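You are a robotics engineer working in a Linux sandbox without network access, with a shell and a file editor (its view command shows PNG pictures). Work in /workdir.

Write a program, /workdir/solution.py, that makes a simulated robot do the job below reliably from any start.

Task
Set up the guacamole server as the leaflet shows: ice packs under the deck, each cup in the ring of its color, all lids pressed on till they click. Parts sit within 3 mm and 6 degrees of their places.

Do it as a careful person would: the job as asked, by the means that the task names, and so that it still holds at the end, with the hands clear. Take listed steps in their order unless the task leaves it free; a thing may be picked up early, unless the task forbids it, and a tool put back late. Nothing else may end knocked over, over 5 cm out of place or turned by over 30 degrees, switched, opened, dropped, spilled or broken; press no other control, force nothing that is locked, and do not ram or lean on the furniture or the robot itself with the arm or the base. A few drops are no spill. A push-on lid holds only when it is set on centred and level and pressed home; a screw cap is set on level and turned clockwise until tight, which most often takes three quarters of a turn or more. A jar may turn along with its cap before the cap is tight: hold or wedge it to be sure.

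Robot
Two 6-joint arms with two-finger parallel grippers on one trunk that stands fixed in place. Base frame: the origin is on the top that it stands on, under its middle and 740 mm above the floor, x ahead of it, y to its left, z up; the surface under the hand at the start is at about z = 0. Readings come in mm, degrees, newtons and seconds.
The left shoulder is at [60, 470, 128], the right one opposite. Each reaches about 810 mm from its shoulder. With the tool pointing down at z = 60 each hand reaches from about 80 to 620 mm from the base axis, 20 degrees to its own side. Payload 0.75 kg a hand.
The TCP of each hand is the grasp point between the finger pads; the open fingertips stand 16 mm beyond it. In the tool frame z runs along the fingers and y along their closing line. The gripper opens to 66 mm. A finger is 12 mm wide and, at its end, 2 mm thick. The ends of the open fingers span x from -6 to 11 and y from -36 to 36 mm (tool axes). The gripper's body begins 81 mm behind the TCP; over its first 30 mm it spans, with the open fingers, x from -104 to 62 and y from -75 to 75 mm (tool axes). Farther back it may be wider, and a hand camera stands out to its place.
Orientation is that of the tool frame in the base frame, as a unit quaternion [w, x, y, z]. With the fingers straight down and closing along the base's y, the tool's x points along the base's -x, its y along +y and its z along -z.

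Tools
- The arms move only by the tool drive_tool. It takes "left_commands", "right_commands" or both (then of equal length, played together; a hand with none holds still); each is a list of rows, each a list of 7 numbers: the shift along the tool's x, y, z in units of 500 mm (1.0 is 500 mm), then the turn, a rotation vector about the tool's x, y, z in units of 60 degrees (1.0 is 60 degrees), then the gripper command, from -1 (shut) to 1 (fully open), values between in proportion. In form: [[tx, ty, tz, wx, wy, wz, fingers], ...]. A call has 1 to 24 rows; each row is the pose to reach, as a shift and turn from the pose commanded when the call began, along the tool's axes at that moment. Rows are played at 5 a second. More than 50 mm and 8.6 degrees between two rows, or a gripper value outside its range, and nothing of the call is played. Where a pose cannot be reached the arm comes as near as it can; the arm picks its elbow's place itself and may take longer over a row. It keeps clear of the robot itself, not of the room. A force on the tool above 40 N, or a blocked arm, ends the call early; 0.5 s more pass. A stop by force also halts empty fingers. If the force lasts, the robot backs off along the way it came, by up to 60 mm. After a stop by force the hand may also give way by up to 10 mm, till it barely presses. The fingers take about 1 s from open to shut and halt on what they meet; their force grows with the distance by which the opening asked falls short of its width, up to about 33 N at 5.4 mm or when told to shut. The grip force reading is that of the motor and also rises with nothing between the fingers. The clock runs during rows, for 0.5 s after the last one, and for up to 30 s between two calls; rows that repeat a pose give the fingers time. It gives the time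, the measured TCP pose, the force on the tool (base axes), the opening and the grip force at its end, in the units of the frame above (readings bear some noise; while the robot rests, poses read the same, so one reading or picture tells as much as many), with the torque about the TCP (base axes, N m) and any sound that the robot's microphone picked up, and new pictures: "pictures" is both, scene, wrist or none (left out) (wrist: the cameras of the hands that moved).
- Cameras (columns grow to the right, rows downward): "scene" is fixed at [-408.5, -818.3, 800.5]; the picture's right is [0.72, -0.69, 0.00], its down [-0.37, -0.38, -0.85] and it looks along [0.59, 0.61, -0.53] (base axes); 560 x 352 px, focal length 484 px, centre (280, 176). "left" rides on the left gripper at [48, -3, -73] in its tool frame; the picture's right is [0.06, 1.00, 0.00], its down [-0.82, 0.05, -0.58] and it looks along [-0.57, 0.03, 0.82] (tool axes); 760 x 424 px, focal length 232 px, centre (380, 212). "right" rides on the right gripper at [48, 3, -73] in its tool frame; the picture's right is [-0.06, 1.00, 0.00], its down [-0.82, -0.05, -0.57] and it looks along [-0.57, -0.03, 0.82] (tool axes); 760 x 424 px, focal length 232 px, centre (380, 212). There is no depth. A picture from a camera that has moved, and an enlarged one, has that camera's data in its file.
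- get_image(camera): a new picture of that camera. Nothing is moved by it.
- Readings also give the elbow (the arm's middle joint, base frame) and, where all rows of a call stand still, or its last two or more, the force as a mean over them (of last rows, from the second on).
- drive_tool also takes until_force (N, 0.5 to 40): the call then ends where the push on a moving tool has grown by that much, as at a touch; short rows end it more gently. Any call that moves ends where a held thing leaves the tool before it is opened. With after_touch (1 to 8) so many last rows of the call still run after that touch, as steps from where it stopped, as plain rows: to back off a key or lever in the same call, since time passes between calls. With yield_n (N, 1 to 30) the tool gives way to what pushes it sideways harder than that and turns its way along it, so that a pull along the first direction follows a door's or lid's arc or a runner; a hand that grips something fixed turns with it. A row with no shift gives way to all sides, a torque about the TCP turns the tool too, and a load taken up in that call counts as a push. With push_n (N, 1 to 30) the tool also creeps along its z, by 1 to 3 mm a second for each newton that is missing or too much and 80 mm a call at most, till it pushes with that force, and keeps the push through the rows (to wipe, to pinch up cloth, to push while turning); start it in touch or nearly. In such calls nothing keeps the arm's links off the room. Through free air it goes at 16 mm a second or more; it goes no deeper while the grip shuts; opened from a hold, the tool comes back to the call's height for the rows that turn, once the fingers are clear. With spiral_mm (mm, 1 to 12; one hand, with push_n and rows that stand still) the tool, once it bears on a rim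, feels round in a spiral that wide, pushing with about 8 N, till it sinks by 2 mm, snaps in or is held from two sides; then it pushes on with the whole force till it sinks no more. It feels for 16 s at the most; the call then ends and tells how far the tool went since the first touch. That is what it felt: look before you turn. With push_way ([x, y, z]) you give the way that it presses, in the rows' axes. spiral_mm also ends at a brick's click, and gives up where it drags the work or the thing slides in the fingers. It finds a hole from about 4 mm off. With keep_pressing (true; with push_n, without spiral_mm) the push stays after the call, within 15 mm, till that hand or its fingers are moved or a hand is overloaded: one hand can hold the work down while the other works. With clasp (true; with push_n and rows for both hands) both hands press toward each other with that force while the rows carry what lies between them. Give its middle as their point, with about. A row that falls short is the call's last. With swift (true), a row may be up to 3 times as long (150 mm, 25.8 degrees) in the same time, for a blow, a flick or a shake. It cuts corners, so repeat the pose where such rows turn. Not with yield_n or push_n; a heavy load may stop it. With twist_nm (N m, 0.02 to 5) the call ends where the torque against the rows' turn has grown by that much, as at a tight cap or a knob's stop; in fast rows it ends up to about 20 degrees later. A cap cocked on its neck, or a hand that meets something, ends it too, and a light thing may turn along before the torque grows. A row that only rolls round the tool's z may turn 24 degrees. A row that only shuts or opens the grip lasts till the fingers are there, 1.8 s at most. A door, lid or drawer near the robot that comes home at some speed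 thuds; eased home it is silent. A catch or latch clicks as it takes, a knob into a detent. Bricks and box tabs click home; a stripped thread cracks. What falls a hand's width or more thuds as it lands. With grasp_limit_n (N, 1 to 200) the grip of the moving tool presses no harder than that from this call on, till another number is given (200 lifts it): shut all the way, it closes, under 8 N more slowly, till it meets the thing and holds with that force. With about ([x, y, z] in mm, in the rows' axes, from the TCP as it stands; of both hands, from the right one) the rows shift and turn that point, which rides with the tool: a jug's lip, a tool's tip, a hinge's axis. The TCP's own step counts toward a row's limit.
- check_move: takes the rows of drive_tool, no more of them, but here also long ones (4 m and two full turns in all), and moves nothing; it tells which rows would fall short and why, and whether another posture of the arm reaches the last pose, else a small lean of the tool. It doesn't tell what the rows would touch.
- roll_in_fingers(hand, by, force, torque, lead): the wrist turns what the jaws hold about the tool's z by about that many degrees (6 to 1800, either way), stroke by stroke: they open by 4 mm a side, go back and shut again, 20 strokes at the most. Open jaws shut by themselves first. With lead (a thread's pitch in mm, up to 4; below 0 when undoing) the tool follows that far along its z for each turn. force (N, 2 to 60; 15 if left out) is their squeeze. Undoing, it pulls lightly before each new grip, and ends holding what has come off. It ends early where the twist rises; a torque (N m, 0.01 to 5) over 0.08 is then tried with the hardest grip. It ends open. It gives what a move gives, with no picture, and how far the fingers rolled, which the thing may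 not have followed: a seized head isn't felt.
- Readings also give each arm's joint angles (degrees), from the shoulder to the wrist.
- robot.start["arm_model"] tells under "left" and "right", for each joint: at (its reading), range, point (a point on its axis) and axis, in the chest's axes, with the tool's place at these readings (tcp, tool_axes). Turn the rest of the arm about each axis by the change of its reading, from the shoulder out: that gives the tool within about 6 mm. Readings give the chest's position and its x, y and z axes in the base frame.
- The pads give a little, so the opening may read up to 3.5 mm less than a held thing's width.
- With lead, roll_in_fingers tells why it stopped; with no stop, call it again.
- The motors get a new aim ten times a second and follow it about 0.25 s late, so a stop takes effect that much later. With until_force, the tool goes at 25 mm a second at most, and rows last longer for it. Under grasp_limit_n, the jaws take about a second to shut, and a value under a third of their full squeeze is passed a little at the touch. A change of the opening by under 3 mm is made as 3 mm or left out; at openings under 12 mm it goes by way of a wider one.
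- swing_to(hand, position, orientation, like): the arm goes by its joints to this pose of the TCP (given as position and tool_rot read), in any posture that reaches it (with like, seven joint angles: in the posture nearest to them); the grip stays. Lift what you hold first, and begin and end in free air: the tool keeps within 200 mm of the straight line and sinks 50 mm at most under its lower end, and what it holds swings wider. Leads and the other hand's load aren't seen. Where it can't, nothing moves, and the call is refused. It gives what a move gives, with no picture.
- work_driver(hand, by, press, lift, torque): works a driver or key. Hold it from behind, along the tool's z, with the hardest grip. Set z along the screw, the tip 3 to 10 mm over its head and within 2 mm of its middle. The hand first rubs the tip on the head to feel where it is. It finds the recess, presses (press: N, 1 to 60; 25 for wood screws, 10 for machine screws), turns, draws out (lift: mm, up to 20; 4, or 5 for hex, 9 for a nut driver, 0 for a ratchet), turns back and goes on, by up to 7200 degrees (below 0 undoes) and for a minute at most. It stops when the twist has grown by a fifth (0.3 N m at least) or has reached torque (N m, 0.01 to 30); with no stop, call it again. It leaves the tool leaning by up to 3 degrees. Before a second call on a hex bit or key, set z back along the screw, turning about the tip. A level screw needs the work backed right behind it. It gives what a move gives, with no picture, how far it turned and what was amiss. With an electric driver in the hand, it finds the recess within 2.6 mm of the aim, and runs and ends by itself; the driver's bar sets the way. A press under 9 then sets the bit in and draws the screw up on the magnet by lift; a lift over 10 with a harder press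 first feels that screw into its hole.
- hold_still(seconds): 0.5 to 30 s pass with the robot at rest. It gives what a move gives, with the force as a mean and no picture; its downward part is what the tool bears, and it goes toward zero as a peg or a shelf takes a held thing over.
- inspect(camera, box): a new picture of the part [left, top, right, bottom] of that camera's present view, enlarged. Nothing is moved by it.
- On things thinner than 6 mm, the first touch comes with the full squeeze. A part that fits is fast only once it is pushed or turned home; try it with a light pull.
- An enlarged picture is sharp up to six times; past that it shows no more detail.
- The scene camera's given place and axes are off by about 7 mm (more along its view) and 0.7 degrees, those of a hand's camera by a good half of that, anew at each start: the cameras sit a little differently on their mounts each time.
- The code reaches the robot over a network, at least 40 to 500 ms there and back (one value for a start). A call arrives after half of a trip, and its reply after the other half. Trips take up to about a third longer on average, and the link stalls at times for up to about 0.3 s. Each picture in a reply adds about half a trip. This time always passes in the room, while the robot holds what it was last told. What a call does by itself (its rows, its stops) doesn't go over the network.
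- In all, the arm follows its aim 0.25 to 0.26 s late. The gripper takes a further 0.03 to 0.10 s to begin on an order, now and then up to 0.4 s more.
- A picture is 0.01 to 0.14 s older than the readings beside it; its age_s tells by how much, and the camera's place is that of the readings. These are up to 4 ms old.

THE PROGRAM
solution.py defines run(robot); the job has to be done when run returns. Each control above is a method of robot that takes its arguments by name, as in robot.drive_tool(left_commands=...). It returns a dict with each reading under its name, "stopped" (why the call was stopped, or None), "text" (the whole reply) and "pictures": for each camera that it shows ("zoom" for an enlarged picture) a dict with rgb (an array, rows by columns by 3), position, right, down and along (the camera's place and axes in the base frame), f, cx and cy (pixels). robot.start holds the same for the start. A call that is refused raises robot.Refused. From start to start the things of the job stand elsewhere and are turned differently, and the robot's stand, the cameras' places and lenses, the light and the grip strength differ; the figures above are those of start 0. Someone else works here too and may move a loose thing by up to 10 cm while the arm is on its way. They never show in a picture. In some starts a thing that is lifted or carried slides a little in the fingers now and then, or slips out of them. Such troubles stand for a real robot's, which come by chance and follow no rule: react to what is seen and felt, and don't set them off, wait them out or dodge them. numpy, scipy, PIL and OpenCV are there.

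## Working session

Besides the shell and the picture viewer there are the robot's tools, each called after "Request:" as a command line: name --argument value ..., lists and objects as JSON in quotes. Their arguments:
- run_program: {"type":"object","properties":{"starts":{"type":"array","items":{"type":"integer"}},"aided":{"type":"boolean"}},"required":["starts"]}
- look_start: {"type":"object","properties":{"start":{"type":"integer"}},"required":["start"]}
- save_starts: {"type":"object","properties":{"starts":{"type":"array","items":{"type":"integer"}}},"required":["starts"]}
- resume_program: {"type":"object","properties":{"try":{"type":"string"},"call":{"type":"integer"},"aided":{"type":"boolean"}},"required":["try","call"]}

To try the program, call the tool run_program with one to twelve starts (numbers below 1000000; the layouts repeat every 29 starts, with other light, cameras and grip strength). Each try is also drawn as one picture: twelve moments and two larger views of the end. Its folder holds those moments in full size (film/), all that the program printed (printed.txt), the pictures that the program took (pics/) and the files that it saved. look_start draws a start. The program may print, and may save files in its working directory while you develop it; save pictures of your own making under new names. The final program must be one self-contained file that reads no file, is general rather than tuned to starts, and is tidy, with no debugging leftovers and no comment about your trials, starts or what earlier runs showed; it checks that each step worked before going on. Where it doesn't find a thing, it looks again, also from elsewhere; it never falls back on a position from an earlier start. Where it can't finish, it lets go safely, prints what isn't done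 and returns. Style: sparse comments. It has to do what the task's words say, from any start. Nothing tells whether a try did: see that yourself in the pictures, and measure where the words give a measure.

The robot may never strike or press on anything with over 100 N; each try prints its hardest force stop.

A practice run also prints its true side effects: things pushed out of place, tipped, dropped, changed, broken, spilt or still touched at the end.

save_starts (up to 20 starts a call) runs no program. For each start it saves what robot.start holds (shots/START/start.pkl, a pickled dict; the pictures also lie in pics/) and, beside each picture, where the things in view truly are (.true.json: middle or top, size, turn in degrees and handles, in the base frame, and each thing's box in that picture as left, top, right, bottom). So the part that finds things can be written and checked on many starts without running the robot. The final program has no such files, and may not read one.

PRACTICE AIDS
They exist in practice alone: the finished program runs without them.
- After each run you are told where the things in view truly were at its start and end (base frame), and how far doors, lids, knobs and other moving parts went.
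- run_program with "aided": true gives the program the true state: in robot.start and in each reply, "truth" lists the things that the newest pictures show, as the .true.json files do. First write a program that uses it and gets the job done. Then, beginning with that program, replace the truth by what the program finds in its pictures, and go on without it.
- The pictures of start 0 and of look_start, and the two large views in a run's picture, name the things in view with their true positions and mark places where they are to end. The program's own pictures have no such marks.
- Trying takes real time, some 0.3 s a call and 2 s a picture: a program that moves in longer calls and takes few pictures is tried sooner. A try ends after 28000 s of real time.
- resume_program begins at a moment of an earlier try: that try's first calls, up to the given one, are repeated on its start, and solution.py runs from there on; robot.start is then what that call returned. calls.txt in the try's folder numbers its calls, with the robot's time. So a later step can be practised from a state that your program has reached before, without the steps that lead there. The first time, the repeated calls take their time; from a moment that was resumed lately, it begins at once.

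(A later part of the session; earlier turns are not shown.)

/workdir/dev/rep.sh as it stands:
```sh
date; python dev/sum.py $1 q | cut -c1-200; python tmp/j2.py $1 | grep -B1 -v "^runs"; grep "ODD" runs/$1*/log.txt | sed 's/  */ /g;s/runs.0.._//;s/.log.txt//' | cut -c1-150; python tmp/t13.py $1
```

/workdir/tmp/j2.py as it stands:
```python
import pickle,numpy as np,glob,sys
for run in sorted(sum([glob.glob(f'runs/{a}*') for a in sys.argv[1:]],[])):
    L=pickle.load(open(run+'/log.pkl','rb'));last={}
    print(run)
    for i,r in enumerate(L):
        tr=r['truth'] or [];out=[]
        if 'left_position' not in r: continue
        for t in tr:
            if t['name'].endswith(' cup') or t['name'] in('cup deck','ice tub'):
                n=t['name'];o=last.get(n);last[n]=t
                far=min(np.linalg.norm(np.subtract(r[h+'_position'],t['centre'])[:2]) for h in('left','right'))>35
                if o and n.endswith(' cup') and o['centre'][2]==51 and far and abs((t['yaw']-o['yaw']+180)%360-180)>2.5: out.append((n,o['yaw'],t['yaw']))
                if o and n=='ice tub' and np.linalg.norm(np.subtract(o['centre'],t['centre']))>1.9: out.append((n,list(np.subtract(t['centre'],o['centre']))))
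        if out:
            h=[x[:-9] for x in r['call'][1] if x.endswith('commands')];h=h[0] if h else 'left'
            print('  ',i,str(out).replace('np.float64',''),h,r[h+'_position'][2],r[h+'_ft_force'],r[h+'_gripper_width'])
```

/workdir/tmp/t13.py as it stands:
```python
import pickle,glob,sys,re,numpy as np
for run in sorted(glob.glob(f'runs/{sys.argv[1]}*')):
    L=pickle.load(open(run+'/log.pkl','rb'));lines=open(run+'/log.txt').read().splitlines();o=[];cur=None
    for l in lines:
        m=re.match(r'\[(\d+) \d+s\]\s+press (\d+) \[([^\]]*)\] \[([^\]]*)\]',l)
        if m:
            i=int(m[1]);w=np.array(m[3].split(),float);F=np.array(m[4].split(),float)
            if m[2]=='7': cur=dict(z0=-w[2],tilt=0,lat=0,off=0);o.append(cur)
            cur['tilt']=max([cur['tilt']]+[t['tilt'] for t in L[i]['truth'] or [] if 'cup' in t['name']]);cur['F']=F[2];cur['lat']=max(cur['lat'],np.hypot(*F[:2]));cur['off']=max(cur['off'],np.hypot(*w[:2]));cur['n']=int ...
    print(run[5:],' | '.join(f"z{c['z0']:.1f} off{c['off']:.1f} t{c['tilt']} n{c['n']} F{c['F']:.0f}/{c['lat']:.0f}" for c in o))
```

```bash
cd /workdir; bash dev/rep.sh 042
```

```text
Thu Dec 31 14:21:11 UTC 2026
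== 042_start43 Trying again: the left hand was stopped: stopped in row 4 (left hand): the held thing left the tool; the commanded pose is now the measured one
Trying | packs [(1, 1, 0, 0), (1, -1, 0, 0)] snaps 5 downs [2, 1, 5, 5] relays 1 maxF 27 [523 930s] cpu 60.64
  MOVED 137 286 cup deck 136 [223.0, 275.0, 54.0] -> [225.0, 274.0, 18.0] 0
  MOVED 162 333 cup deck 161 [224.0, 276.0, 54.0] -> [225.0, 275.0, 18.0] 0
  MOVED 258 501 green cup 257 [134.0, -29.0, 23.0] -> [146.0, -66.0, 27.0] 74
== 042_start47 The server is set up. | packs [(0, 0, 0, 0), (-1, 0, 0, 0)] snaps 6 downs [2, 1, 5, 5] relays 1 maxF 26 [439 891s] cpu 44.47
== 042_start55 Trying again: the pack is not home
Trying again: the pack is not home
Trying again: the pack is not home
Trying again: the lid does not go into its pl | packs [(-1, -1, 0, 0), (-1, 0, 0, 0)] snaps 5 downs [10, 1, 5, 11] relays 1 maxF 26 [907 1643s] cpu 66.15
== 042_start56 The server is set up. | packs [(0, 1, 0, 0), (0, -2, 0, 0)] snaps 5 downs [2, 1, 5, 5] relays 0 maxF 22 [477 915s] cpu 50.94
start43:[124 262s] SITS pack 0.92 1.49 1.44 ODD
start47:[291 629s] early snap ODD
start55:[55 133s] plan pack [481.63 73.32] direct 92.75 best 39.68 ODD left 10.0 [ 90. 150.]
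start55:[75 175s] route right 30.95 [ 89.99 129.09 71.69] [ 223.76 -106.64 164.85] ODD
start55:[94 209s] rub [-1.12 -0.91 -2.55] [1.3 3.6 9.9] ODD
start55:[102 219s] ODD search base tub 1
start55:[127 272s] SITS pack 1.0 4.26 5.9 ODD
start55:[130 278s] SITS pack 0.98 4.25 5.93 ODD
start55:[159 328s] rub [-1.18 -0.01 -2.63] [ 0.1 -3. 11.1] ODD
start55:[167 338s] ODD search base tub 1
start55:[185 380s] rub [-1.05 -0.94 -3.34] [4.3 4.1 8.5] ODD
start55:[193 389s] ODD search base tub 2
start55:[218 442s] SITS pack 1.0 4.46 6.85 ODD
start55:[221 448s] SITS pack 1.0 4.46 6.63 ODD
start55:[244 490s] ODD search base tub 0
start55:[263 532s] rub [-0.93 -0.05 -3.25] [ 4.3 2.8 15.9] ODD
start55:[271 542s] ODD search base tub 1
start55:[290 584s] rub [-1.16 -2.38 -6.24] [7.2 9.7 4.6] ODD
start55:[298 594s] ODD search base tub 2
start55:[323 647s] SITS pack 1.0 2.81 6.49 ODD
start55:[326 653s] SITS pack 0.99 2.76 7.02 ODD
start55:[690 1253s] rub [ 0.32 -0.47 -4.5 ] [ 1.8 2.7 16.5] ODD
start55:[698 1262s] ODD search base deck 1
start55:[717 1302s] rub [ 0.3 0.04 -5.76] [-5.8 -6.9 13.1] ODD
start55:[725 1311s] ODD search base deck 2
start55:[744 1352s] rub [ 0.21 -0.39 -6.21] [ 1.1 2.3 18.1] ODD
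start55:[752 1360s] ODD search base deck 3
start55:[771 1401s] rub [ 0.79 0.07 -5.58] [-1.3 -1.3 19.2] ODD
start55:[779 1410s] ODD search base deck 4
start55:[798 1451s] rub [-0.3 -0.1 -5.74] [ 3.2 3. 16.8] ODD
start55:[806 1461s] ODD search base deck 5
start55:[825 1501s] rub [ 0.7 -0.32 -5.48] [-5.7 -4.7 11.9] ODD
start55:[833 1510s] ODD search base deck 6
start56:[46 100s] ODD missing ['red cup']
start56:[119 288s] rub [ 0.06 1.11 -2.71] [ 6.2 -13.4 2.3] ODD
start56:[136 318s] route left 33.38 [131.06 21.61 66.45] [243.02 155.43 105. ] ODD
start56:[146 336s] route left 35.84 [168.54 17.69 148.52] [149.27 18.76 105. ] ODD
start56:[167 373s] rub [-0.15 0.69 -3.02] [ 4.8 -12.7 3.6] ODD
start56:[312 638s] route right 105.48 [115.49 55.67 134.83] [115.23 36.48 130. ] ODD
start56:[377 748s] route right 49.76 [111.57 -20.97 136.15] [ 50.66 -210.82 105. ] ODD
042_start43 z3.4 off0.5 t1 n19 F22/12 | z2.7 off1.8 t1 n13 F16/16 | z2.3 off0.9 t1 n10 F14/4 | z1.6 off0.8 t0 n10 F14/4 | z1.9 off0.6 t0 n7 F14/5
042_start47 z2.6 off1.0 t0 n10 F14/15 | z2.4 off1.2 t0 n13 F15/16 | z2.9 off1.1 t1 n13 F19/6 | z2.6 off0.4 t0 n7 F11/3
042_start55 z1.9 off0.6 t0 n7 F15/8 | z2.3 off1.3 t1 n16 F17/10 | z2.0 off0.6 t1 n10 F17/9 | z1.6 off0.6 t0 n16 F24/5 | z1.7 off1.6 t0 n13 F17/7
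042_start56 z2.9 off0.2 t0 n10 F12/12 | z2.4 off1.0 t0 n7 F12/3 | z1.9 off1.0 t0 n16 F21/7 | z2.5 off0.7 t1 n10 F14/3 | z2.3 off0.4 t0 n10 F17/6
```

```bash
cd /workdir && ls && wc -l dev/*.py && cat build.sh && cat dev/rep.sh && ls runs | tail
```

```text
build.sh
dev
pics
runs
shots
solution.py
start0
tmp
    67 dev/core0.py
   114 dev/dbg.py
     6 dev/ed.py
    25 dev/kin0.py
    96 dev/off.py
    89 dev/p1_base.py
   379 dev/p2_vision.py
   180 dev/p2b_spot.py
   244 dev/p3_arm.py
   550 dev/p4_task.py
    15 dev/raw.py
    37 dev/resume.py
    14 dev/seg.py
    35 dev/sum.py
    31 dev/x0.py
    17 dev/x1.py
    26 dev/x2.py
    36 dev/x3.py
     5 dev/x4.py
    12 dev/xh.py
  1978 total
#!/bin/bash
cd /workdir
if [ "$1" = final ]; then cat dev/p1_base.py dev/p3_arm.py dev/p2_vision.py dev/p2b_spot.py dev/p4_task.py | grep -v '#D$' > solution.py
else cat dev/p1_base.py dev/p3_arm.py dev/p2_vision.py dev/p2b_spot.py dev/p4_task.py dev/dbg.py > solution.py; fi
python -c "import ast;ast.parse(open('solution.py').read())" && wc -l solution.py
date; python dev/sum.py $1 q | cut -c1-200; python tmp/j2.py $1 | grep -B1 -v "^runs"; grep "ODD" runs/$1*/log.txt | sed 's/  */ /g;s/runs.0.._//;s/.log.txt//' | cut -c1-150; python tmp/t13.py $1
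040_start24
041_start47
041_start54
041_start55
041_start56
041_start57
042_start43
042_start47
042_start55
042_start56
```

```bash
cd /workdir && cat dev/p4_task.py | head -420
```

```text
# ---------------------------------------------------------------- the job

# x, y, z, heading and lean of the hand
SURVEY = {'left': [(440, 170, 200, 0, 0), (400, 200, 220, -110, -15), (280, 100, 200, -70, -15),
                   (200, 180, 220, -10, -25), (100, 260, 210, -150, -10), (230, 300, 170, -120, -25),
                   (310, 420, 240, 10, -25), (400, 380, 230, 50, -20), (530, 450, 200, -10, 0)],
          'right': [(460, -130, 200, 0, 0), (420, -150, 220, 110, -10), (280, -50, 200, 70, -5),
                    (130, -200, 220, 10, -20), (100, -260, 210, 150, -10), (220, -200, 170, 120, -25),
                    (310, -250, 240, -10, -25), (420, -290, 230, 60, -20), (520, -300, 200, 0, 5)]}
MIDDLE = np.array([320., 0., 200.])

# where along the part and how high the fingertips hold it, its top, the fingers' opening before and
# on it, how far it sinks into its seat, and how freely it may shift and turn in the fingers
Grip = collections.namedtuple('Grip', 'y tips top opening width sink play')
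GRIPS = {'pack': Grip(0, 8, 20, 66, 51.3, 5, (3, .7, 3, 1, 5, 1)),
         'deck': Grip(-19, 15, 35, 40, 11.6, 8, (3, .7, 3, 1, 5, 1)),
         'cup': Grip(0, 31, 46, 66, 55.6, 26, (3, .7, 2, 1, 3, 1)),
         'lid': Grip(0, 12, 21, 40, 14.3, 7, (3, .7, 1, .3, .3, .3)),
         'closed cup': Grip(0, 51, 60, 40, 14.3, 26, (3, .7, 2, 1, 4, 1))}
TIP_CLEARANCE = 3  # over the foot of a knob or handle
BODY = np.array([(x, side * y, z) for side in (-1, 1) for x, y, z in [
    (-104, 26, -92), (-113, 26, -113), (-70, 26, -105), (-40, 26, -83), (28, 75, -72), (-28, 75, -72), (28, 40, -72),
    (-28, 40, -72), (52, 10, -70), (62, 10, -80), (-35, 25, -160), (0, 30, -200)]])
FINGER = np.vstack([np.linspace((8, 2.5, 16), (23, 29, -48), 9), np.linspace((-4, 2.5, 16), (-25, 24, -48), 9)])
STANDING = (10, 10, .4, .2, .2, 5)
IN_RING = (1.5, 1.5, 1, .3, .3, .3)
ANYHOW = (5, 5, 5, 5, 5, 5)


def grasp_on(kind, heading, lean):
    """The tool's pose in the part's own axes."""
    R, grip = pointing(heading, lean), GRIPS[kind]
    pad, lowest = R @ [1.5, 0, 10], min((R @ [x, 0, 16])[2] for x in (-5, 8))
    return frame((-pad[0], grip.y - pad[1], grip.tips - lowest), R)


def turns_of(kind):
    return [flat(0, 0, 0, yaw) for yaw in range(0, 360, SYMMETRY.get(kind, 15))]


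def hand_points(opening):
    finger = FINGER + [0, opening / 2, 0]
    return np.vstack([BODY, finger, finger * [1, -1, 1]])


class Job:
    def __init__(self, robot):
        self.robot = robot
        self.arms = [Arm(robot, hand) for hand in SHOULDERS]
        self.things, self.clutter = [], None

    @property
    def clicks(self):
        return sum(arm.clicks for arm in self.arms)

    def parts(self, kind, colour=None):
        return [thing for thing in self.things if (thing.kind, thing.colour) == (kind, colour)]

    def load_of(self, arm):
        return next((thing for thing in self.things if thing.base is arm), None)

    def free_arm(self, place):
        return min((arm for arm in self.arms if not self.load_of(arm)),
                   key=lambda arm: abs(norm(arm.shoulder[:2] - place) - 350) + 120 * arm.parked)

    # ---- moving about

    def crowding(self, points, without=None, room=14):
        """A cost that grows as the points come closer to anything than room."""
        gaps = [thing.gap(points).min() for thing in self.things if thing is not without
                and norm(points[:, :2] - thing.place, axis=1).min() < thing.radius + room]
        if self.clutter:
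            gaps += [self.clutter.gap(points).min() - 6, points[:, 2].min() * 2]
        return sum(max(room - gap, 0) ** 2 for gap in gaps) / 16

    def go(self, arm, T):
        """Takes the clearest way to T, with the other arm out of the way."""
        for other in self.arms:
            if other is not arm:
                self.park(other)
        self.cross(arm, T)

    def cross(self, arm, T):
        arm.sync()
        load, points = self.load_of(arm), hand_points(max(arm.width, arm.opening))
        if load:
            points = np.vstack([points, apply(inv(arm.pose), load.hull())])
        near = norm(offset(T, arm.goal)[[0, 1, 5]]) < 25
        routes = []
        for height, bulge in itertools.product(range(0 if near else 105, 231, 25), (0, 35, -35, 70, -70)):
            poses = arm.route(T, height, bulge)
            swept = np.vstack([apply(P, points) for P in poses])
            strain = max(0, -min(arm.leeway(P) for P in poses[::2]))
            cost = self.crowding(swept, load, 8 if near else 24) + 10 * strain + height / 40 + abs(bulge) / 40
            routes.append((cost, poses))
        cost, poses = min(routes, key=lambda route: route[0])
        log('  route', arm.hand, cost, T[:3, 3], poses[7][:3, 3], 'ODD' * int(cost > 25))  #D
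        arm.parked = False
        arm.travel(poses + [T], 30 if load else 40)

    def park(self, arm):
        if not arm.parked:
            R = turn(z=-arm.q[0]) @ arm.goal[:3, :3] if self.load_of(arm) else pointing(0)
            self.cross(arm, frame(arm.shoulder + [240, 0, 130], R))
            arm.parked = True

    def view(self, arm, point, height, twist=0, back=0):
        """A picture from above the point, or from that far before it."""
        arm.opening = FULL_OPENING
        R = pointing(bearing(point - arm.shoulder) + twist)
        best = point + height * UP + back * R[:, 0]
        poses = [arm.within_reach(frame(best + share * (MIDDLE - best), R)) for share in (0, 0.1, 0.2, 0.35, 0.5, 0.7)]
        self.go(arm, min(poses, key=lambda T: self.crowding(apply(T, BODY), room=30) + max(3 - arm.leeway(T), 0)))
        return arm.look()

    def views_round(self, place):
        arm = self.free_arm(place)
        return [self.view(arm, np.append(place, 0), 150, twist, 50) for twist in (-100, 0, 100)]

    # ---- finding the parts

    def sweep(self, twist=0):
        shots = []
        for arm in self.arms:
            if not self.load_of(arm):
                arm.opening = FULL_OPENING
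                for *point, heading, lean in SURVEY[arm.hand]:
                    self.go(arm, frame(point, pointing(heading + twist, lean)))
                    shots.append(arm.look())
        return shots

    def collect(self, shots, least):
        """Adds the parts that are still missing."""
        for kind, colour, count in PARTS:
            for _, thing in spot(kind, colour, shots, least=least) if len(self.parts(kind, colour)) < count else []:
                if len(self.parts(kind, colour)) < count and all(norm(t.place - thing.place) > 45 for t in self.things):
                    self.things.append(thing)

    def survey(self):
        """Finds the parts and, from their pictures, the errors of the arms' readings."""
        shots = [Shot(arm, self.robot.start['pictures'][arm.hand]) for arm in self.arms]
        for shot in shots:
            fit_mount(shot)
        for twist, least in ((0, 0.57), (25, 0.5), (-25, 0.4)):
            fresh = self.sweep(twist)
            shots += fresh
            if not self.things:
                rough_calibration(self.arms, shots)
            self.collect(fresh if twist else shots, least)
            fine_calibration(self.arms, shots, self.things)
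            self.things = [thing for thing in self.things if support(thing, fresh, self.things) > 0.4]
            missing = [f'{colour or "a"} {kind}' for kind, colour, count in PARTS if len(self.parts(kind, colour)) < count]
            if not missing:
                break
            log('ODD missing', missing)  #D
        else:
            raise Trouble('not found: ' + ', '.join(missing))
        for tub, arm in itertools.product(self.parts('tub'), self.arms[::-1]):
            shots += [self.view(arm, tub.pose[:3, 3], height, twist) for height, twist in ((130, -25), (170, 25))]
        fine_calibration(self.arms, shots, self.things)
        self.clutter = Clutter(shots, self.things)
        note('survey', job=self, shots=shots)  #D

    def guesses(self, thing, shots):
        """Poses to try for a part: where it was, round about, and with several views also on top of others or fallen."""
        before, region = thing.pose, thing.place + [[-170], [170]]
        yield before
        twins = [other for other in self.parts(thing.kind, thing.colour) if other is not thing]
        twins += [other for other in self.things if (thing.kind, other.kind) == ('lid', 'closed cup')]
        for floor in [before[2, 3]] * int(before[2, 3] > 20) + [0] + [25, 55, 75] * (len(shots) > 1):
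            for _, found in spot(thing.kind, thing.colour, shots, region, floor)[:5]:
                if all(norm(twin.place - found.place) > 25 for twin in twins):
                    yield min((found.pose @ Z for Z in turns_of(thing.kind)), key=lambda T: norm(offset(T, before)))
        if len(shots) > 2 and thing.colour:
            thing.pose = before
            yield from fallen_poses(thing, shots, self.things)

    def locate(self, thing, shots):
        """Fits a part to the pictures; tells whether it is found."""
        before = thing.pose
        for guess in self.guesses(thing, shots):
            for spread in (STANDING, ANYHOW)[:len(shots)]:
                thing.pose = guess
                share = fit(thing, shots, spread, self.things, frame(guess[:3, 3]))
                note('locate' if guess is before or norm(offset(guess, before)) < 1e-6 else 'locate2', thing=thing, share=share, before=before, job=self)  #D
                if share > (0.45 if thing.tipped else 0.6):
                    return True
        thing.pose = before
        return False

    def follow_up(self, thing, shots):
        """Takes a closer look wherever the pictures show something like the part; tells whether it is found."""
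        kind = 'blob' if thing.colour else thing.kind
        sightings = [seen for floor in (0, 45) for seen in spot(kind, thing.colour, shots, floor=floor, least=0.42)]
        known = [self.clutter] + [other for other in self.things if thing not in (other, other.base)]
        tried = []
        for _, found in sorted(sightings, key=lambda seen: -seen[0]):
            middle = apply(found.pose, [26 * UP])
            if len(tried) < 4 and all(other.gap(middle)[0] > 14 for other in known + tried):
                tried.append(found)
                thing.pose = found.pose
                if self.locate(thing, self.views_round(found.place)):
                    return True
        return False

    def search(self, thing):
        """Looks for a part from several sides where it was, then near by, then all over the table."""
        neighbours = [other for other in self.things if other is not thing and not other.base
                      and norm(other.place - thing.place) < other.radius + 110]
        shots = self.views_round(thing.place)
        if not (self.locate(thing, shots) or self.follow_up(thing, shots) or self.follow_up(thing, self.sweep())):
            raise Trouble(f'the {thing.name} is not to be seen')
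        for other in neighbours:
            if support(other, shots, self.things) < 0.4:
                self.locate(other, shots)

    def see_in_hand(self, arm, thing, shot):
        """Finds how the part lies in the fingers."""
        grip, before = GRIPS[thing.kind], thing.pose
        if not self.holds_on(arm):
            raise Trouble(f'the {thing.name} slipped out')
        share = fit(thing, [shot], grip.play, pivot=arm.pose @ frame(PADS), reaches=(18, 13, 9, 6, 4, 3, 2, 2))
        note('in hand', thing=thing, share=share, before=before, job=self)  #D
        if share < 0.35:
            thing.pose = before
        arm.tip = thing.on_base[:3, 3]

    def holds_on(self, arm):
        load = self.load_of(arm)
        return load and arm.width > GRIPS[load.kind].width - 5

    # ---- planning

    def effort(self, arm, thing, T):
        """How awkward it is to hold the part with the tool at T; infinite when out of reach."""
        leeway = arm.leeway(T)
        if leeway < 3:
            return np.inf
        q = arm.joints_for(T)
        return (self.crowding(apply(T, hand_points(GRIPS[thing.kind].opening)), thing) + max(14 - leeway, 0) / 2
                + max(56 - q[2], 0) / 6 + max(44 - q[2], 0) * 1.5 + abs(q[5]) / 60 + abs(q[3]) / 15
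                + ((180 - tilt_of(T)) / 18) ** 2 + (20 * T[2, 1]) ** 2)

    def holds(self, thing, poses):
        """For each arm and way to hold the part in one of the poses: the least effort and the grasp."""
        best, most = {}, 60 if thing.tipped else 30
        for pose, arm, lean in itertools.product(poses, self.arms, range(-most, most + 1, 10)):
            if norm(pose[:2, 3] - arm.shoulder[:2]) < 620 + 3.5 * (abs(lean) + tilt_of(pose)):
                for heading in (90, -90) if thing.kind in SYMMETRY else bearing(pose[2]) + np.arange(0, 360, 15):
                    grasp = grasp_on(thing.kind, heading, lean)
                    cost = self.effort(arm, thing, pose @ grasp)
                    key = arm, lean, heading if thing.kind == 'deck' else 0
                    if cost < best.get(key, [np.inf])[0]:
                        best[key] = cost, grasp
        return best

    def free_spots(self, thing, region):
        ghost, spots = Thing(thing.kind, frame()), []
        yaws = range(0, SYMMETRY.get(thing.kind, 1), 30)
        for point, yaw in itertools.product(ground(region, 30).reshape(-1, 3), yaws):
            ghost.pose = flat(*point, yaw)
            points = np.vstack([ghost.hull(), ghost.hull(-20)]) * [1, 1, 0] + 9 * UP
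            inside = any(abs(apply(inv(t.pose), point)[:2] / [115, 83]).max() < 1 for t in self.things
                         if t.kind in ('tub', 'deck') and t is not thing)
            if not inside and self.crowding(points, thing, 16) == 0:
                spots.append(ghost.pose)
        return spots

    def plan(self, thing, targets):
        """The arm, the grasp, and a spot on the table if the part has to be taken anew from there."""
        def link(picks, puts):
            return min([(picks[key][0] + puts[key][0], key[0], picks[key][1]) for key in picks if key in puts],
                       key=lambda way: way[0], default=(np.inf, None, None))

        picks, puts = self.holds(thing, [thing.pose]), self.holds(thing, targets)
        ways = [(*link(picks, puts), None)]
        if ways[0][0] > 10 + sum(min([cost for cost, _ in end.values()], default=0) for end in (picks, puts)):
            spots = self.free_spots(thing, [[90, -210], [520, 211]])
            for pose in sorted(spots, key=lambda T: max(norm(T[:3, 3] - arm.shoulder) for arm in self.arms))[:40]:
                middle = self.holds(thing, [pose])
                cost, arm, grasp = link(picks, middle)
                ways.append((cost + link(middle, puts)[0] + 8, arm, grasp, pose))
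        cost, *way = min(ways, key=lambda way: way[0])
        log('plan', thing.name, thing.place, 'direct', ways[0][0], 'best', cost, 'ODD' * int(cost > 30), way[0] and way[0].hand, way[0] and 180 - tilt_of(way[1]), way[2] is not None and way[2][:2, 3])  #D
        if cost == np.inf:
            raise Trouble(f'the {thing.name} or its place is out of reach')
        return way

    # ---- handling

    def pick(self, thing, targets):
        """Picks the part up; returns the arm and the spot for a handover, if any."""
        grip = GRIPS[thing.kind]
        clear = grip.top - grip.tips + 20 * thing.tipped
        whole_in_view = frame((20 * (thing.kind == 'pack'), 0, 0))
        for _ in range(5):
            arm, grasp, handover = self.plan(thing, targets)
            before, arm.opening = thing.pose, grip.opening
            self.go(arm, arm.within_reach(arm.above(before @ grasp, clear + 42) @ whole_in_view))
            if not self.locate(thing, [arm.look()]):
                self.search(thing)
            if norm(offset(thing.pose, before)) < 10:
                break
        else:
            raise Trouble(f'the {thing.name} does not stay put')
        T = thing.pose @ grasp
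        self.go(arm, arm.above(T, clear + 34))
        if not arm.lower(T, (clear + 18, clear + 6, 5)):
            raise Trouble(f'the fingers met something above the {thing.name}')
        if arm.touches(T, (2.5, 0)) and grip.opening < FULL_OPENING:
            log('touch', arm.way_to(T)[2])  #D
            thing.pose = raised(thing.pose, TIP_CLEARANCE - arm.way_to(T)[2])
            arm.relax()
        arm.grip(0, 6)
        log('gripped', thing.name, arm.width, offset(arm.pose, thing.pose @ grasp))  #D
        if abs(arm.width - grip.width) > 3.5:
            raise Trouble(f'the fingers missed the {thing.name}')
        thing.ride_on(arm)
        thing.on_base = frame((thing.on_base @ grasp)[:3, 3] * [1, 0, 1]) @ inv(grasp)
        arm.tip = thing.on_base[:3, 3]
        arm.lift(grip.sink + 30)
        self.see_in_hand(arm, thing, arm.look())
        return arm, handover

    def best_pose(self, arm, thing, poses):
        """The pose, of these and their like, that the held part is easiest brought to."""
        cost, pose = min(((self.effort(arm, thing, T @ Z @ inv(thing.on_base)), T @ Z) for T in poses
                          for Z in turns_of(thing.kind)), key=lambda way: way[0], default=(np.inf, None))
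        if cost == np.inf:
            raise Trouble(f'the {thing.name} cannot be brought there as it is held')
        return pose

    def release(self, arm, thing, pose):
        arm.relax()
        thing.ride_on(None)
        thing.pose, arm.tip = pose, PADS
        arm.grip(min(FULL_OPENING, arm.width + 10), 4)
        arm.lift(26)

    def set_down(self, arm, thing, spots):
        pose = self.best_pose(arm, thing, spots)
        T = pose @ inv(thing.on_base)
        self.go(arm, arm.above(T, 35))
        arm.lower(T, (20, 8, 0))
        arm.press([3, 3])
        self.release(arm, thing, pose)

    def insert(self, arm, thing, T, slack):
        """Lowers the held part until the tool is at T; where it does not get there, it is lifted again."""
        grip = GRIPS[thing.kind]
        if arm.lower(T, [height for height in grip.sink + np.array([19, 11, 5, -8]) if height > 0]):
            arm.move(T, 4)
            arm.press([1.5, 1.5] if thing.kind == 'lid' else [3, 5, 5])
            note('down', thing=thing, arm=arm, T=T)  #D
            if arm.rub_in(T, slack):
                return True
        arm.move(arm.above(T, max(grip.sink + 16, 10 - arm.way_to(T)[2])), 10)
        return False

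    def seat(self, arm, thing, base, seats):
        """Puts the held part into its seat on the base, again and again until it goes all the way."""
        searched, failures = False, 0
        for _ in range(6):
            before = base.pose
            seat = inv(before) @ self.best_pose(arm, thing, [before @ S for S in seats])
            self.go(arm, arm.above(before @ seat @ inv(thing.on_base), GRIPS[thing.kind].sink + 32))
            shot = arm.look()
            self.see_in_hand(arm, thing, shot)
            if self.locate(base, [shot]) or searched:
                if norm(offset(base.pose, before)) > 8:
                    continue
                aside = frame(turn(z=137 * failures) @ [1.3 * (failures > 1), 0, 0])
                slack = 2.2 + 0.8 * (failures + (thing.kind == 'lid'))
                if self.insert(arm, thing, aside @ base.pose @ seat @ inv(thing.on_base), min(slack, 4.5)):
                    return self.release(arm, thing, base.pose @ seat)
                failures += 1
            log('ODD search base', base.name, failures)  #D
            self.search(base)
            searched = True
        raise Trouble(f'the {thing.name} does not go into its place')

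    def click_on(self, arm, lid, clicks):
        """Presses on the knob with the shut fingertips, harder and harder, until the lid clicks."""
        R = arm.goal[:3, :3]
        lowest = np.array([np.clip(2.5 - 60 * R[2, 0], -3, 8), 0, 16])
        T = frame(apply(lid.pose, GRIPS['lid'].top * UP), R) @ frame(-lowest)
        arm.grip(0, 2)
        if arm.lower(T, (15, 9)):
            arm.move(arm.above(T, 1), 3)
            for force in range(7, 34, 3):
                log('  press', force, arm.way_to(T), arm.force)  #D
                if self.clicks > clicks or norm(arm.force) > 34 or arm.way_to(T)[2] > 6:
                    break
                arm.press([force - 1.5, force, force])
            arm.press([8, 3])
        arm.move(arm.above(T, 20), 8)

    def sits(self, thing, base, seat):
        """Checks by sight that the part is in its seat; in doubt it looks from other sides too."""
        arm, shots, on_base = self.free_arm(thing.place), [], inv(base.pose) @ thing.pose
        for twist in (0, 50, -50):
            shots.append(self.view(arm, apply(base.pose @ seat, GRIPS[thing.kind].top * UP), 110, twist))
            if thing.kind != 'deck':
                self.locate(base, shots)
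            before = base.pose @ on_base  #D
            thing.pose = base.pose @ on_base
            if thing.colour:
                share = fit(thing, shots, IN_RING, self.things, reaches=(4, 3, 2, 2))
            else:
                share = fit(thing, shots, ANYHOW, self.things)
            note('sits', thing=thing, share=share, before=before, job=self)  #D
            wanted = (base.pose @ seat)[:3, 3]
            aside, rise = norm(thing.place - wanted[:2]), thing.hull()[:32, 2].max() - wanted[2]
            log('SITS', thing.name, share, aside, rise, 'ODD' * (len(shots) > 1))  #D
            if share > 0.5 and aside < 2.7 and rise < 2.4:
                if thing.kind != 'deck':
                    thing.pose = base.pose @ on_base
                return True
        return False
```

```bash
cd /workdir && sed -n 420,560p dev/p4_task.py
```

```text
    def back_off(self, arm):
        """Lifts the hand and empties it: what it still holds is set on a free spot."""
        thing = self.load_of(arm)
        if self.holds_on(arm):
            arm.lift(20)
            spots = self.free_spots(thing, np.clip(thing.place + [[-400], [400]], [90, -400], [480, 520]))
            spots.sort(key=lambda T: norm(T[:2, 3] - thing.place) / 2 + abs(norm(T[:3, 3] - arm.shoulder) - 400))
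            self.set_down(arm, thing, spots[:30])
        elif not arm.parked:
            if thing:
                thing.ride_on(None)
                thing.pose, arm.tip = flat(*thing.place, 0, bearing(thing.pose[:3, 0])), PADS
            arm.grip(min(arm.width + 20, FULL_OPENING))
            arm.lift(40)

    def recover(self):
        for arm in self.arms:
            for _ in range(3):
                try:
                    self.back_off(arm)
                    break
                except Trouble as trouble:
                    print('While backing off:', trouble)

    def bring(self, thing, base, seats):
        """One try to bring the part into one of the seats on the base; after a mishap the part is found anew."""
        clicks = self.clicks
        try:
            for _ in range(3):
                arm, handover = self.pick(thing, [base.pose @ seat for seat in seats])
                if handover is None:
                    self.seat(arm, thing, base, seats)
                    if thing.kind == 'lid' and self.clicks == clicks:
                        self.click_on(arm, thing, clicks)
                    else: log('early snap ODD' * (thing.kind == 'lid'))  #D
                    if self.clicks > clicks if thing.kind == 'lid' else self.sits(thing, base, seats[0]):
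                        return True
                    raise Trouble(f'the {thing.name} is not home')
                self.set_down(arm, thing, [handover])
        except Trouble as trouble:
            print('Trying again:', trouble)
            log('TROUBLE', trouble)  #D
            clicked = thing.kind == 'lid' and self.clicks > clicks
            if clicked:
                thing.ride_on(None)
            self.recover()
            if clicked:
                return True
            self.search(thing)
        return False

    # ---- the steps of the leaflet

    def install(self, thing, base, seats):
        thing.ride_on(None)
        if not any(self.bring(thing, base, seats) for _ in range(6)):
            raise Trouble(f'the {thing.name} could not be put in its place')

    def nearest_loose(self, kind, place):
        return min((part for part in self.parts(kind) if not part.base), key=lambda part: norm(part.place - place))

    def put_packs(self):
        tub = self.parts('tub')[0]
        for bay in sorted((flat(x, 0, 6) for x in (-55, 55)), key=lambda S: (tub.pose @ S)[1, 3]):
            pack = self.nearest_loose('pack', (tub.pose @ bay)[:2, 3])
            self.install(pack, tub, [bay])
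            pack.ride_on(tub)

    def put_deck(self):
        tub, deck = self.parts('tub')[0], self.parts('deck')[0]
        self.install(deck, tub, [S for S in (flat(0, 0, 43, yaw) for yaw in (0, 180)) if (tub.pose @ S)[0, 1] > -0.4])
        tub.ride_on(deck)

    def cups(self):
        return [thing for colour in RINGS for thing in self.things if thing.colour == colour]

    def secure(self, cup):
        """Puts the cup in its ring unless it is seen to be there; tells whether it was."""
        deck, ring = self.parts('deck')[0], flat(*RINGS[cup.colour], -15)
        if cup.base is deck:
            if self.sits(cup, deck, ring):
                return True
            print(f'The {cup.name} has left its ring.')
            self.search(cup)
        self.install(cup, deck, [ring])
        cup.ride_on(deck)
        return False

    def put_cups(self):
        for cup in self.cups():
            self.secure(cup)

    def put_lids(self):
        deck = self.parts('deck')[0]
        for cup in sorted(self.cups(), key=lambda cup: -cup.place[1]):
            for _ in range(6):
                lid = self.nearest_loose('lid', cup.place)
                if norm(lid.place - cup.place) > 45:
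                    self.secure(cup)
                if self.bring(lid, deck, [flat(*RINGS[cup.colour], LID_ON_CUP - 14)]):
                    break
            else:
                raise Trouble(f'the {cup.name} could not be closed')
            self.things.remove(lid)
            cup.kind = 'closed cup'
            self.secure(cup)

    def review(self):
        if not any(all(self.secure(cup) for cup in self.cups()) for _ in range(4)):
            raise Trouble('the cups do not stay in their rings')


def run(robot):
    job = Job(robot)
    steps = [('finding the parts', job.survey), ('ice packs', job.put_packs), ('deck', job.put_deck),
             ('cups', job.put_cups), ('lids', job.put_lids), ('last check', job.review)]
    try:
        while steps:
            steps[0][1]()
            del steps[0]
        print('The server is set up.')
    except Exception as error:
        log(traceback.format_exc())  #D
        print(f'Not done: {", ".join(name for name, _ in steps)} ({error}).')
        job.recover()
    for arm in job.arms:
        try:
            job.park(arm)
        except Trouble as trouble:
            print('While parking:', trouble)
```

```bash
cd /workdir && cat dev/p1_base.py dev/p3_arm.py
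```

```text
"""Sets up the guacamole server: ice packs, deck, cups and lids, in the leaflet's order.

Lengths are in mm, angles in degrees, poses are 4 x 4 matrices in the base frame.
"""
import collections
import functools
import itertools

import cv2
import numpy as np
from numpy.linalg import inv, norm
from scipy import ndimage

UP = np.array([0., 0., 1.])


class Trouble(Exception):
    """A step did not work."""


# ---------------------------------------------------------------- geometry

def frame(p=(0, 0, 0), R=None):
    T = np.eye(4)
    T[:3, 3] = p
    if R is not None:
        T[:3, :3] = R
    return T


def turn(x=0., y=0., z=0.):
    return cv2.Rodrigues(np.radians([float(x), y, z]))[0]


def turn_of(T):
    R = T[:3, :3]
    v = np.array([R[2, 1] - R[1, 2], R[0, 2] - R[2, 0], R[1, 0] - R[0, 1]]) / 2
    return v / max(norm(v), 1e-12) * np.degrees(np.arctan2(norm(v), (np.trace(R) - 1) / 2))


def flat(x, y, z=0., yaw=0.):
    return frame((x, y, z), turn(z=yaw))


def apply(T, points):
    return np.asarray(points, float) @ T[:3, :3].T + T[:3, 3]


def nudged(T, step):
    return frame(T[:3, 3] + step[:3], turn(*step[3:]) @ T[:3, :3])


def offset(A, B):
    """The shift and turn that take pose B to pose A."""
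    return np.concatenate([A[:3, 3] - B[:3, 3], turn_of(A[:3, :3] @ B[:3, :3].T)])


def between(A, B, shift, angle):
    """Poses from A (left out) to B, in steps of at most that shift and angle."""
    gap = offset(B, A)
    count = int(max(norm(gap[:3]) / shift, norm(gap[3:]) / angle)) + 1
    return [nudged(A, gap * (k + 1) / count) for k in range(count)]


def raised(T, dz):
    return frame(T[:3, 3] + dz * UP, T[:3, :3])


def bearing(v):
    return np.degrees(np.arctan2(v[1], v[0]))


def tilt_of(T):
    return np.degrees(np.arccos(np.clip(T[2, 2], -1, 1)))


def wrap(angle, period=360):
    return (angle + period / 2) % period - period / 2


def unit(v):
    return v / (norm(v, axis=-1, keepdims=True) + 1e-12)


def pointing(heading, lean=0.):
    """Fingers down, the camera looking toward heading, the tips leaning that way."""
    return turn(z=heading) @ turn(y=180 - lean)


# ---------------------------------------------------------------- arms

SHOULDERS = {'left': np.array([60., 470., 128.]), 'right': np.array([60., -470., 128.])}
AXES = np.eye(3)[[2, 1, 1, 2, 1, 2]]
UPPER_ARM, FOREARM, HAND = np.array([60., 0., 300.]), 300., 199.7
LINKS = [0 * UP, UPPER_ARM, FOREARM * UP, 0 * UP, HAND * UP, 0 * UP]
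JOINT_RANGE = np.array([[-150, -60, 24, -80, 12, -168], [150, 67, 165, 80, 120, 168]])
STIFFNESS = np.array([0.75, 4.6, 4., 0.18, 0.65, 0.18])  # N m per degree
LONGEST = 600.
FULL_OPENING = 66.
PADS = 10 * UP


def forward(q):
    R, p = np.eye(3), np.zeros(3)
    for angle, axis, link in zip(q, AXES, LINKS):
        R = R @ turn(*(angle * axis))
        p = p + R @ link
    return frame(p, R)


def joint_rates(q, point):
    return np.array([offset(forward(q + e) @ frame(point), forward(q) @ frame(point)) for e in 0.01 * np.eye(6)]).T * 100


def backward(T):
    wrist = T[:3, 3] - HAND * T[:3, 2]
    span, upper = norm(wrist), norm(UPPER_ARM)
    kink = np.arctan2(UPPER_ARM[0], UPPER_ARM[2])
    bend = np.arccos(np.clip((span ** 2 - upper ** 2 - FOREARM ** 2) / (2 * upper * FOREARM), -1, 1))
    lift = np.arccos(wrist[2] / span) - np.arctan2(FOREARM * np.sin(bend), upper + FOREARM * np.cos(bend))
    q = [bearing(wrist), np.degrees(lift - kink), np.degrees(bend + kink)]
    R = (turn(z=q[0]) @ turn(y=q[1] + q[2])).T @ T[:3, :3]
    return np.array(q + [bearing(R[:, 2]), tilt_of(R), bearing([-R[2, 0], R[2, 1]])])


class Arm:
    """One arm. Its poses are true ones: the readings corrected by the fitted errors."""

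    def __init__(self, robot, hand):
        self.robot, self.hand, self.shoulder = robot, hand, SHOULDERS[hand]
        self.errors = np.zeros(13)  # six joint offsets, the foot's shift and tilt, the camera's tilt
        self.clicks = 0
        self.read(robot.start)
        self.command, self.goal, self.aimed = self.read_pose, self.pose, self.q
        self.synced = self.parked = False
        self.opening = FULL_OPENING
        self.mount = inv(self.read_pose) @ camera_pose(robot.start['pictures'][hand])
        self.casts = []
        self.way = np.zeros(6)
        self.trim = np.zeros(6)
        self.tip = PADS  # the point that is steered, in the tool's axes

    def read(self, reply):
        w, *v = reply[self.hand + '_tool_rot']
        spin = unit(np.array(v, float)) * 2 * np.degrees(np.arctan2(norm(v), w))
        self.read_pose = frame(reply[self.hand + '_position'], turn(*spin))
        self.q = backward(frame(-self.shoulder) @ self.read_pose)
        self.width = reply[self.hand + '_gripper_width']
        self.force = np.array(reply[self.hand + '_ft_force'], float)
        self.reply = reply
        self.clicks += any('heard' in line and ('snap' in line or 'click' in line) for line in reply['text'].splitlines())

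    def foot(self, errors):
        return frame(self.shoulder + errors[6:9], turn(*errors[9:11]))

    def pose_at(self, q, errors=None):
        errors = self.errors if errors is None else errors
        return self.foot(errors) @ forward(q + errors[:6])

    def camera_at(self, q, errors=None):
        errors = self.errors if errors is None else errors
        return self.pose_at(q, errors) @ frame(R=turn(*errors[11:])) @ self.mount

    @property
    def pose(self):
        return self.pose_at(self.q)

    def joints_for(self, T):
        return backward(inv(self.foot(self.errors)) @ T) - self.errors[:6]

    def leeway(self, T):
        """Degrees left to the nearest joint limit; below zero the pose is out of reach."""
        q = self.joints_for(T)
        return min((q - JOINT_RANGE[0]).min(), (JOINT_RANGE[1] - q).min())

    def aim(self, q, push):
        """The pose to command so that the soft, sticking joints rest at q and press down with push newtons."""
        out = norm(forward(q)[:2, 3])
        sag = np.array([0, -0.0021 * out, -0.4, 0, 0, 0])
        friction = np.array([0.12, 0.0013 * out, 0.35, 0.17, 0.17, 0.2])
        give = -push * np.degrees(joint_rates(q, 16 * UP)[2]) / 1000 / STIFFNESS if push else 0
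        return frame(self.shoulder) @ forward(q + sag + friction * self.way + give)

    def play(self, aims, **options):
        grip = float(np.clip(2 * self.opening / FULL_OPENING - 1, -1, 1))
        aims = [T for A, B in zip([self.command] + aims, aims) for T in between(A, B, 48, 7.4)]
        while aims:
            steps = [inv(self.command) @ T for T in aims[:24]]
            steps = list(itertools.takewhile(lambda D: norm(turn_of(D)) < 100, steps))
            part, aims = aims[:len(steps)], aims[len(steps):]
            rows = [[*(D[:3, 3] / 500).tolist(), *(turn_of(D) / 60).tolist(), grip] for D in steps]
            try:
                self.read(self.robot.drive_tool(**{self.hand + '_commands': rows}, **options))
            except self.robot.Refused as refusal:
                raise Trouble(f'a move of the {self.hand} hand was refused: {refusal}')
            if self.reply['stopped']:
                log('stopped', self.hand, self.reply['stopped'])  #D
                self.command, self.goal, self.aimed = self.read_pose, self.pose, self.q
                self.synced, self.trim = False, np.zeros(6)
                raise Trouble(f'the {self.hand} hand was stopped: {self.reply["stopped"]}')
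            self.command = part[-1]

    def follow(self, path, pace=40., **options):
        """Goes through a list of joint vectors at pace mm a row, easing in and out."""
        knots = [self.aimed] + [q + self.trim for q in path]
        qs = np.vstack([np.linspace(a, b, 8, endpoint=False) for a, b in zip(knots, knots[1:])] + [knots[-1]])
        poses = [forward(q) for q in qs]
        moves = np.array([offset(B, A) for A, B in zip(poses, poses[1:])])
        cost = np.maximum(norm(moves[:, :3], axis=1) / pace, norm(moves[:, 3:], axis=1) / 6.5) + 1e-9
        along = np.concatenate([[0], np.cumsum(cost)])
        speeds = np.ones(int(np.ceil(along[-1])))
        if len(speeds) > 2:
            speeds = np.concatenate([[0.35, 0.7], speeds[2:], [0.7, 0.35]])
        aims = []
        for s in np.cumsum(speeds) / speeds.sum() * along[-1]:
            q = np.array([np.interp(s, along, column) for column in qs.T])
            self.way = np.clip(self.way * [0.5, 1, 1, 1, 1, 1] + (q - self.aimed) / 0.06, -1, 1)
            aims.append(self.aim(q, 0))
            self.aimed = q
        self.goal = self.pose_at(path[-1])
        self.play(aims, **options)

    def press(self, forces):
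        self.play([self.aim(self.aimed, force) for force in forces])

    def line_to(self, T, start=None):
        return [self.joints_for(P) for P in between(self.goal if start is None else start, T, 20, 20)]

    def move(self, T, pace=20., **options):
        self.follow(self.line_to(T), pace, **options)

    def within_reach(self, T):
        """The pose, drawn in toward the shoulder as far as needed."""
        wrist = T[:3, 3] - HAND * T[:3, 2] - self.foot(self.errors)[:3, 3]
        excess = norm(wrist[:2]) - np.sqrt(LONGEST ** 2 - wrist[2] ** 2)
        return frame(-max(excess, 0) * unit(wrist * [1, 1, 0])) @ T

    def route(self, T, height, bulge=0.):
        """Poses across from here to above T, no lower than height, bowed away from the shoulder by bulge."""
        A, B = self.goal, T
        poses = []
        for t, q in zip(np.linspace(0, 1, 15), np.linspace(self.joints_for(A), self.joints_for(B), 15)):
            p = (1 - t) * A[:3, 3] + t * B[:3, 3]
            p += bulge * np.sin(np.pi * t) * unit((p - self.shoulder) * [1, 1, 0])
            poses.append(self.within_reach(frame((*p[:2], max(p[2], height)), self.pose_at(q)[:3, :3])))
        return poses

    def travel(self, poses, pace=40.):
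        self.trim = np.zeros(6)
        self.follow([q for A, B in zip([self.goal] + poses, poses) for q in self.line_to(B, A)], pace)

    def above(self, T, height):
        """The pose that high over T. A stretched arm swings up from the shoulder, which tilts the tool a little."""
        wrist = T[:3, 3] - HAND * T[:3, 2] - self.shoulder
        excess = norm(wrist[:2]) - np.sqrt(max(norm(wrist), 545) ** 2 - (wrist[2] + height) ** 2)
        spin = np.degrees(max(excess, 0) / HAND) * unit(np.cross(wrist, UP))
        way = UP - T[:3, 1] * T[2, 1] * (abs(T[2, 1]) > 0.1)
        return nudged(T @ frame(self.tip), np.append(height * way, spin)) @ frame(-self.tip)

    def lift(self, height):
        self.move(self.above(self.goal, height), 10)

    def way_to(self, T):
        return offset(T @ frame(self.tip), self.pose @ frame(self.tip))

    def lower(self, T, heights):
        """Steps down toward T, keeping the tip on its line; tells whether the way was free.

        The big joints never reverse on the way; the light wrist joints take out what is amiss.
        """
        for height in heights:
            self.move(self.above(T, height), 4)
            miss = self.way_to(self.goal)
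            log('     miss', height, miss, self.force)  #D
            if miss[2] < (-2.5 if self.force[2] > 12 else -8):
                return False
            rising = self.joints_for(self.above(T, height + 1)) - self.joints_for(self.goal)
            means = np.column_stack([rising, np.eye(6)[:, 3:]])
            effects = (joint_rates(self.q, self.tip) @ means)[[0, 1, 2, 5]]
            self.trim = np.clip(self.trim + means @ np.linalg.solve(effects, miss[[0, 1, 2, 5]] * [.5, .5, .3, .5]), -2, 2)
        return True

    def touches(self, T, heights):
        """Goes down the last small steps; tells whether the fingertips met something."""
        free = min(self.force[2], 5)
        for height in heights:
            if not self.lower(T, [height]) or self.force[2] > max(free, 1) + 3:
                return True
        return False

    def rub_in(self, T, depth):
        """Feels round about T with a part that bears on an edge; tells whether it got down to within depth."""
        shift = np.zeros(3)
        for k, radius in enumerate((0, 0, 1.6, 1.6, 2, 2, 2.4, 2.4)):
            miss = self.way_to(T)[:3]
            log('     rub', miss, self.force, 'ODD' * (k == 1))  #D
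            if not depth < -miss[2] < depth + 8:
                break
            shift = np.clip(shift + miss * [1, 1, 0] + turn(z=137 * k) @ [radius, 0, 0], -6, 6)
            self.move(frame(shift - 2 * UP) @ T, 1.5)
        return -self.way_to(T)[2] < depth

    def relax(self):
        """Stops pressing: the joints are aimed at where they are."""
        self.trim = np.zeros(6)
        self.follow([self.joints_for(self.above(self.pose, height)) for height in (-2, 0.5)], 2)

    def sync(self):
        """After a stop the commanded pose is only roughly known; a swing in free air sets it."""
        if not self.synced:
            T = raised(self.read_pose, 5)
            spin = cv2.Rodrigues(T[:3, :3].copy())[0].ravel()
            quaternion = np.append(np.cos(norm(spin) / 2), np.sin(norm(spin) / 2) * unit(spin))
            try:
                self.read(self.robot.swing_to(hand=self.hand, position=T[:3, 3].tolist(),
                                              orientation=quaternion.tolist(),
                                              like=self.reply[self.hand + '_joint angles']))
            except self.robot.Refused:
                log('sync refused')  #D
                return
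            self.command, self.synced, self.goal, self.aimed = T, True, self.pose, self.q

    def grip(self, opening, rows=3, **options):
        self.opening = opening
        self.play([self.command] * rows, **options)

    def look(self):
        self.play([self.command], pictures='wrist')
        if self.hand not in self.reply['pictures']:
            return Shot(self, self.robot.get_image(camera=self.hand)['pictures'][self.hand])
        return Shot(self, self.reply['pictures'][self.hand])
```

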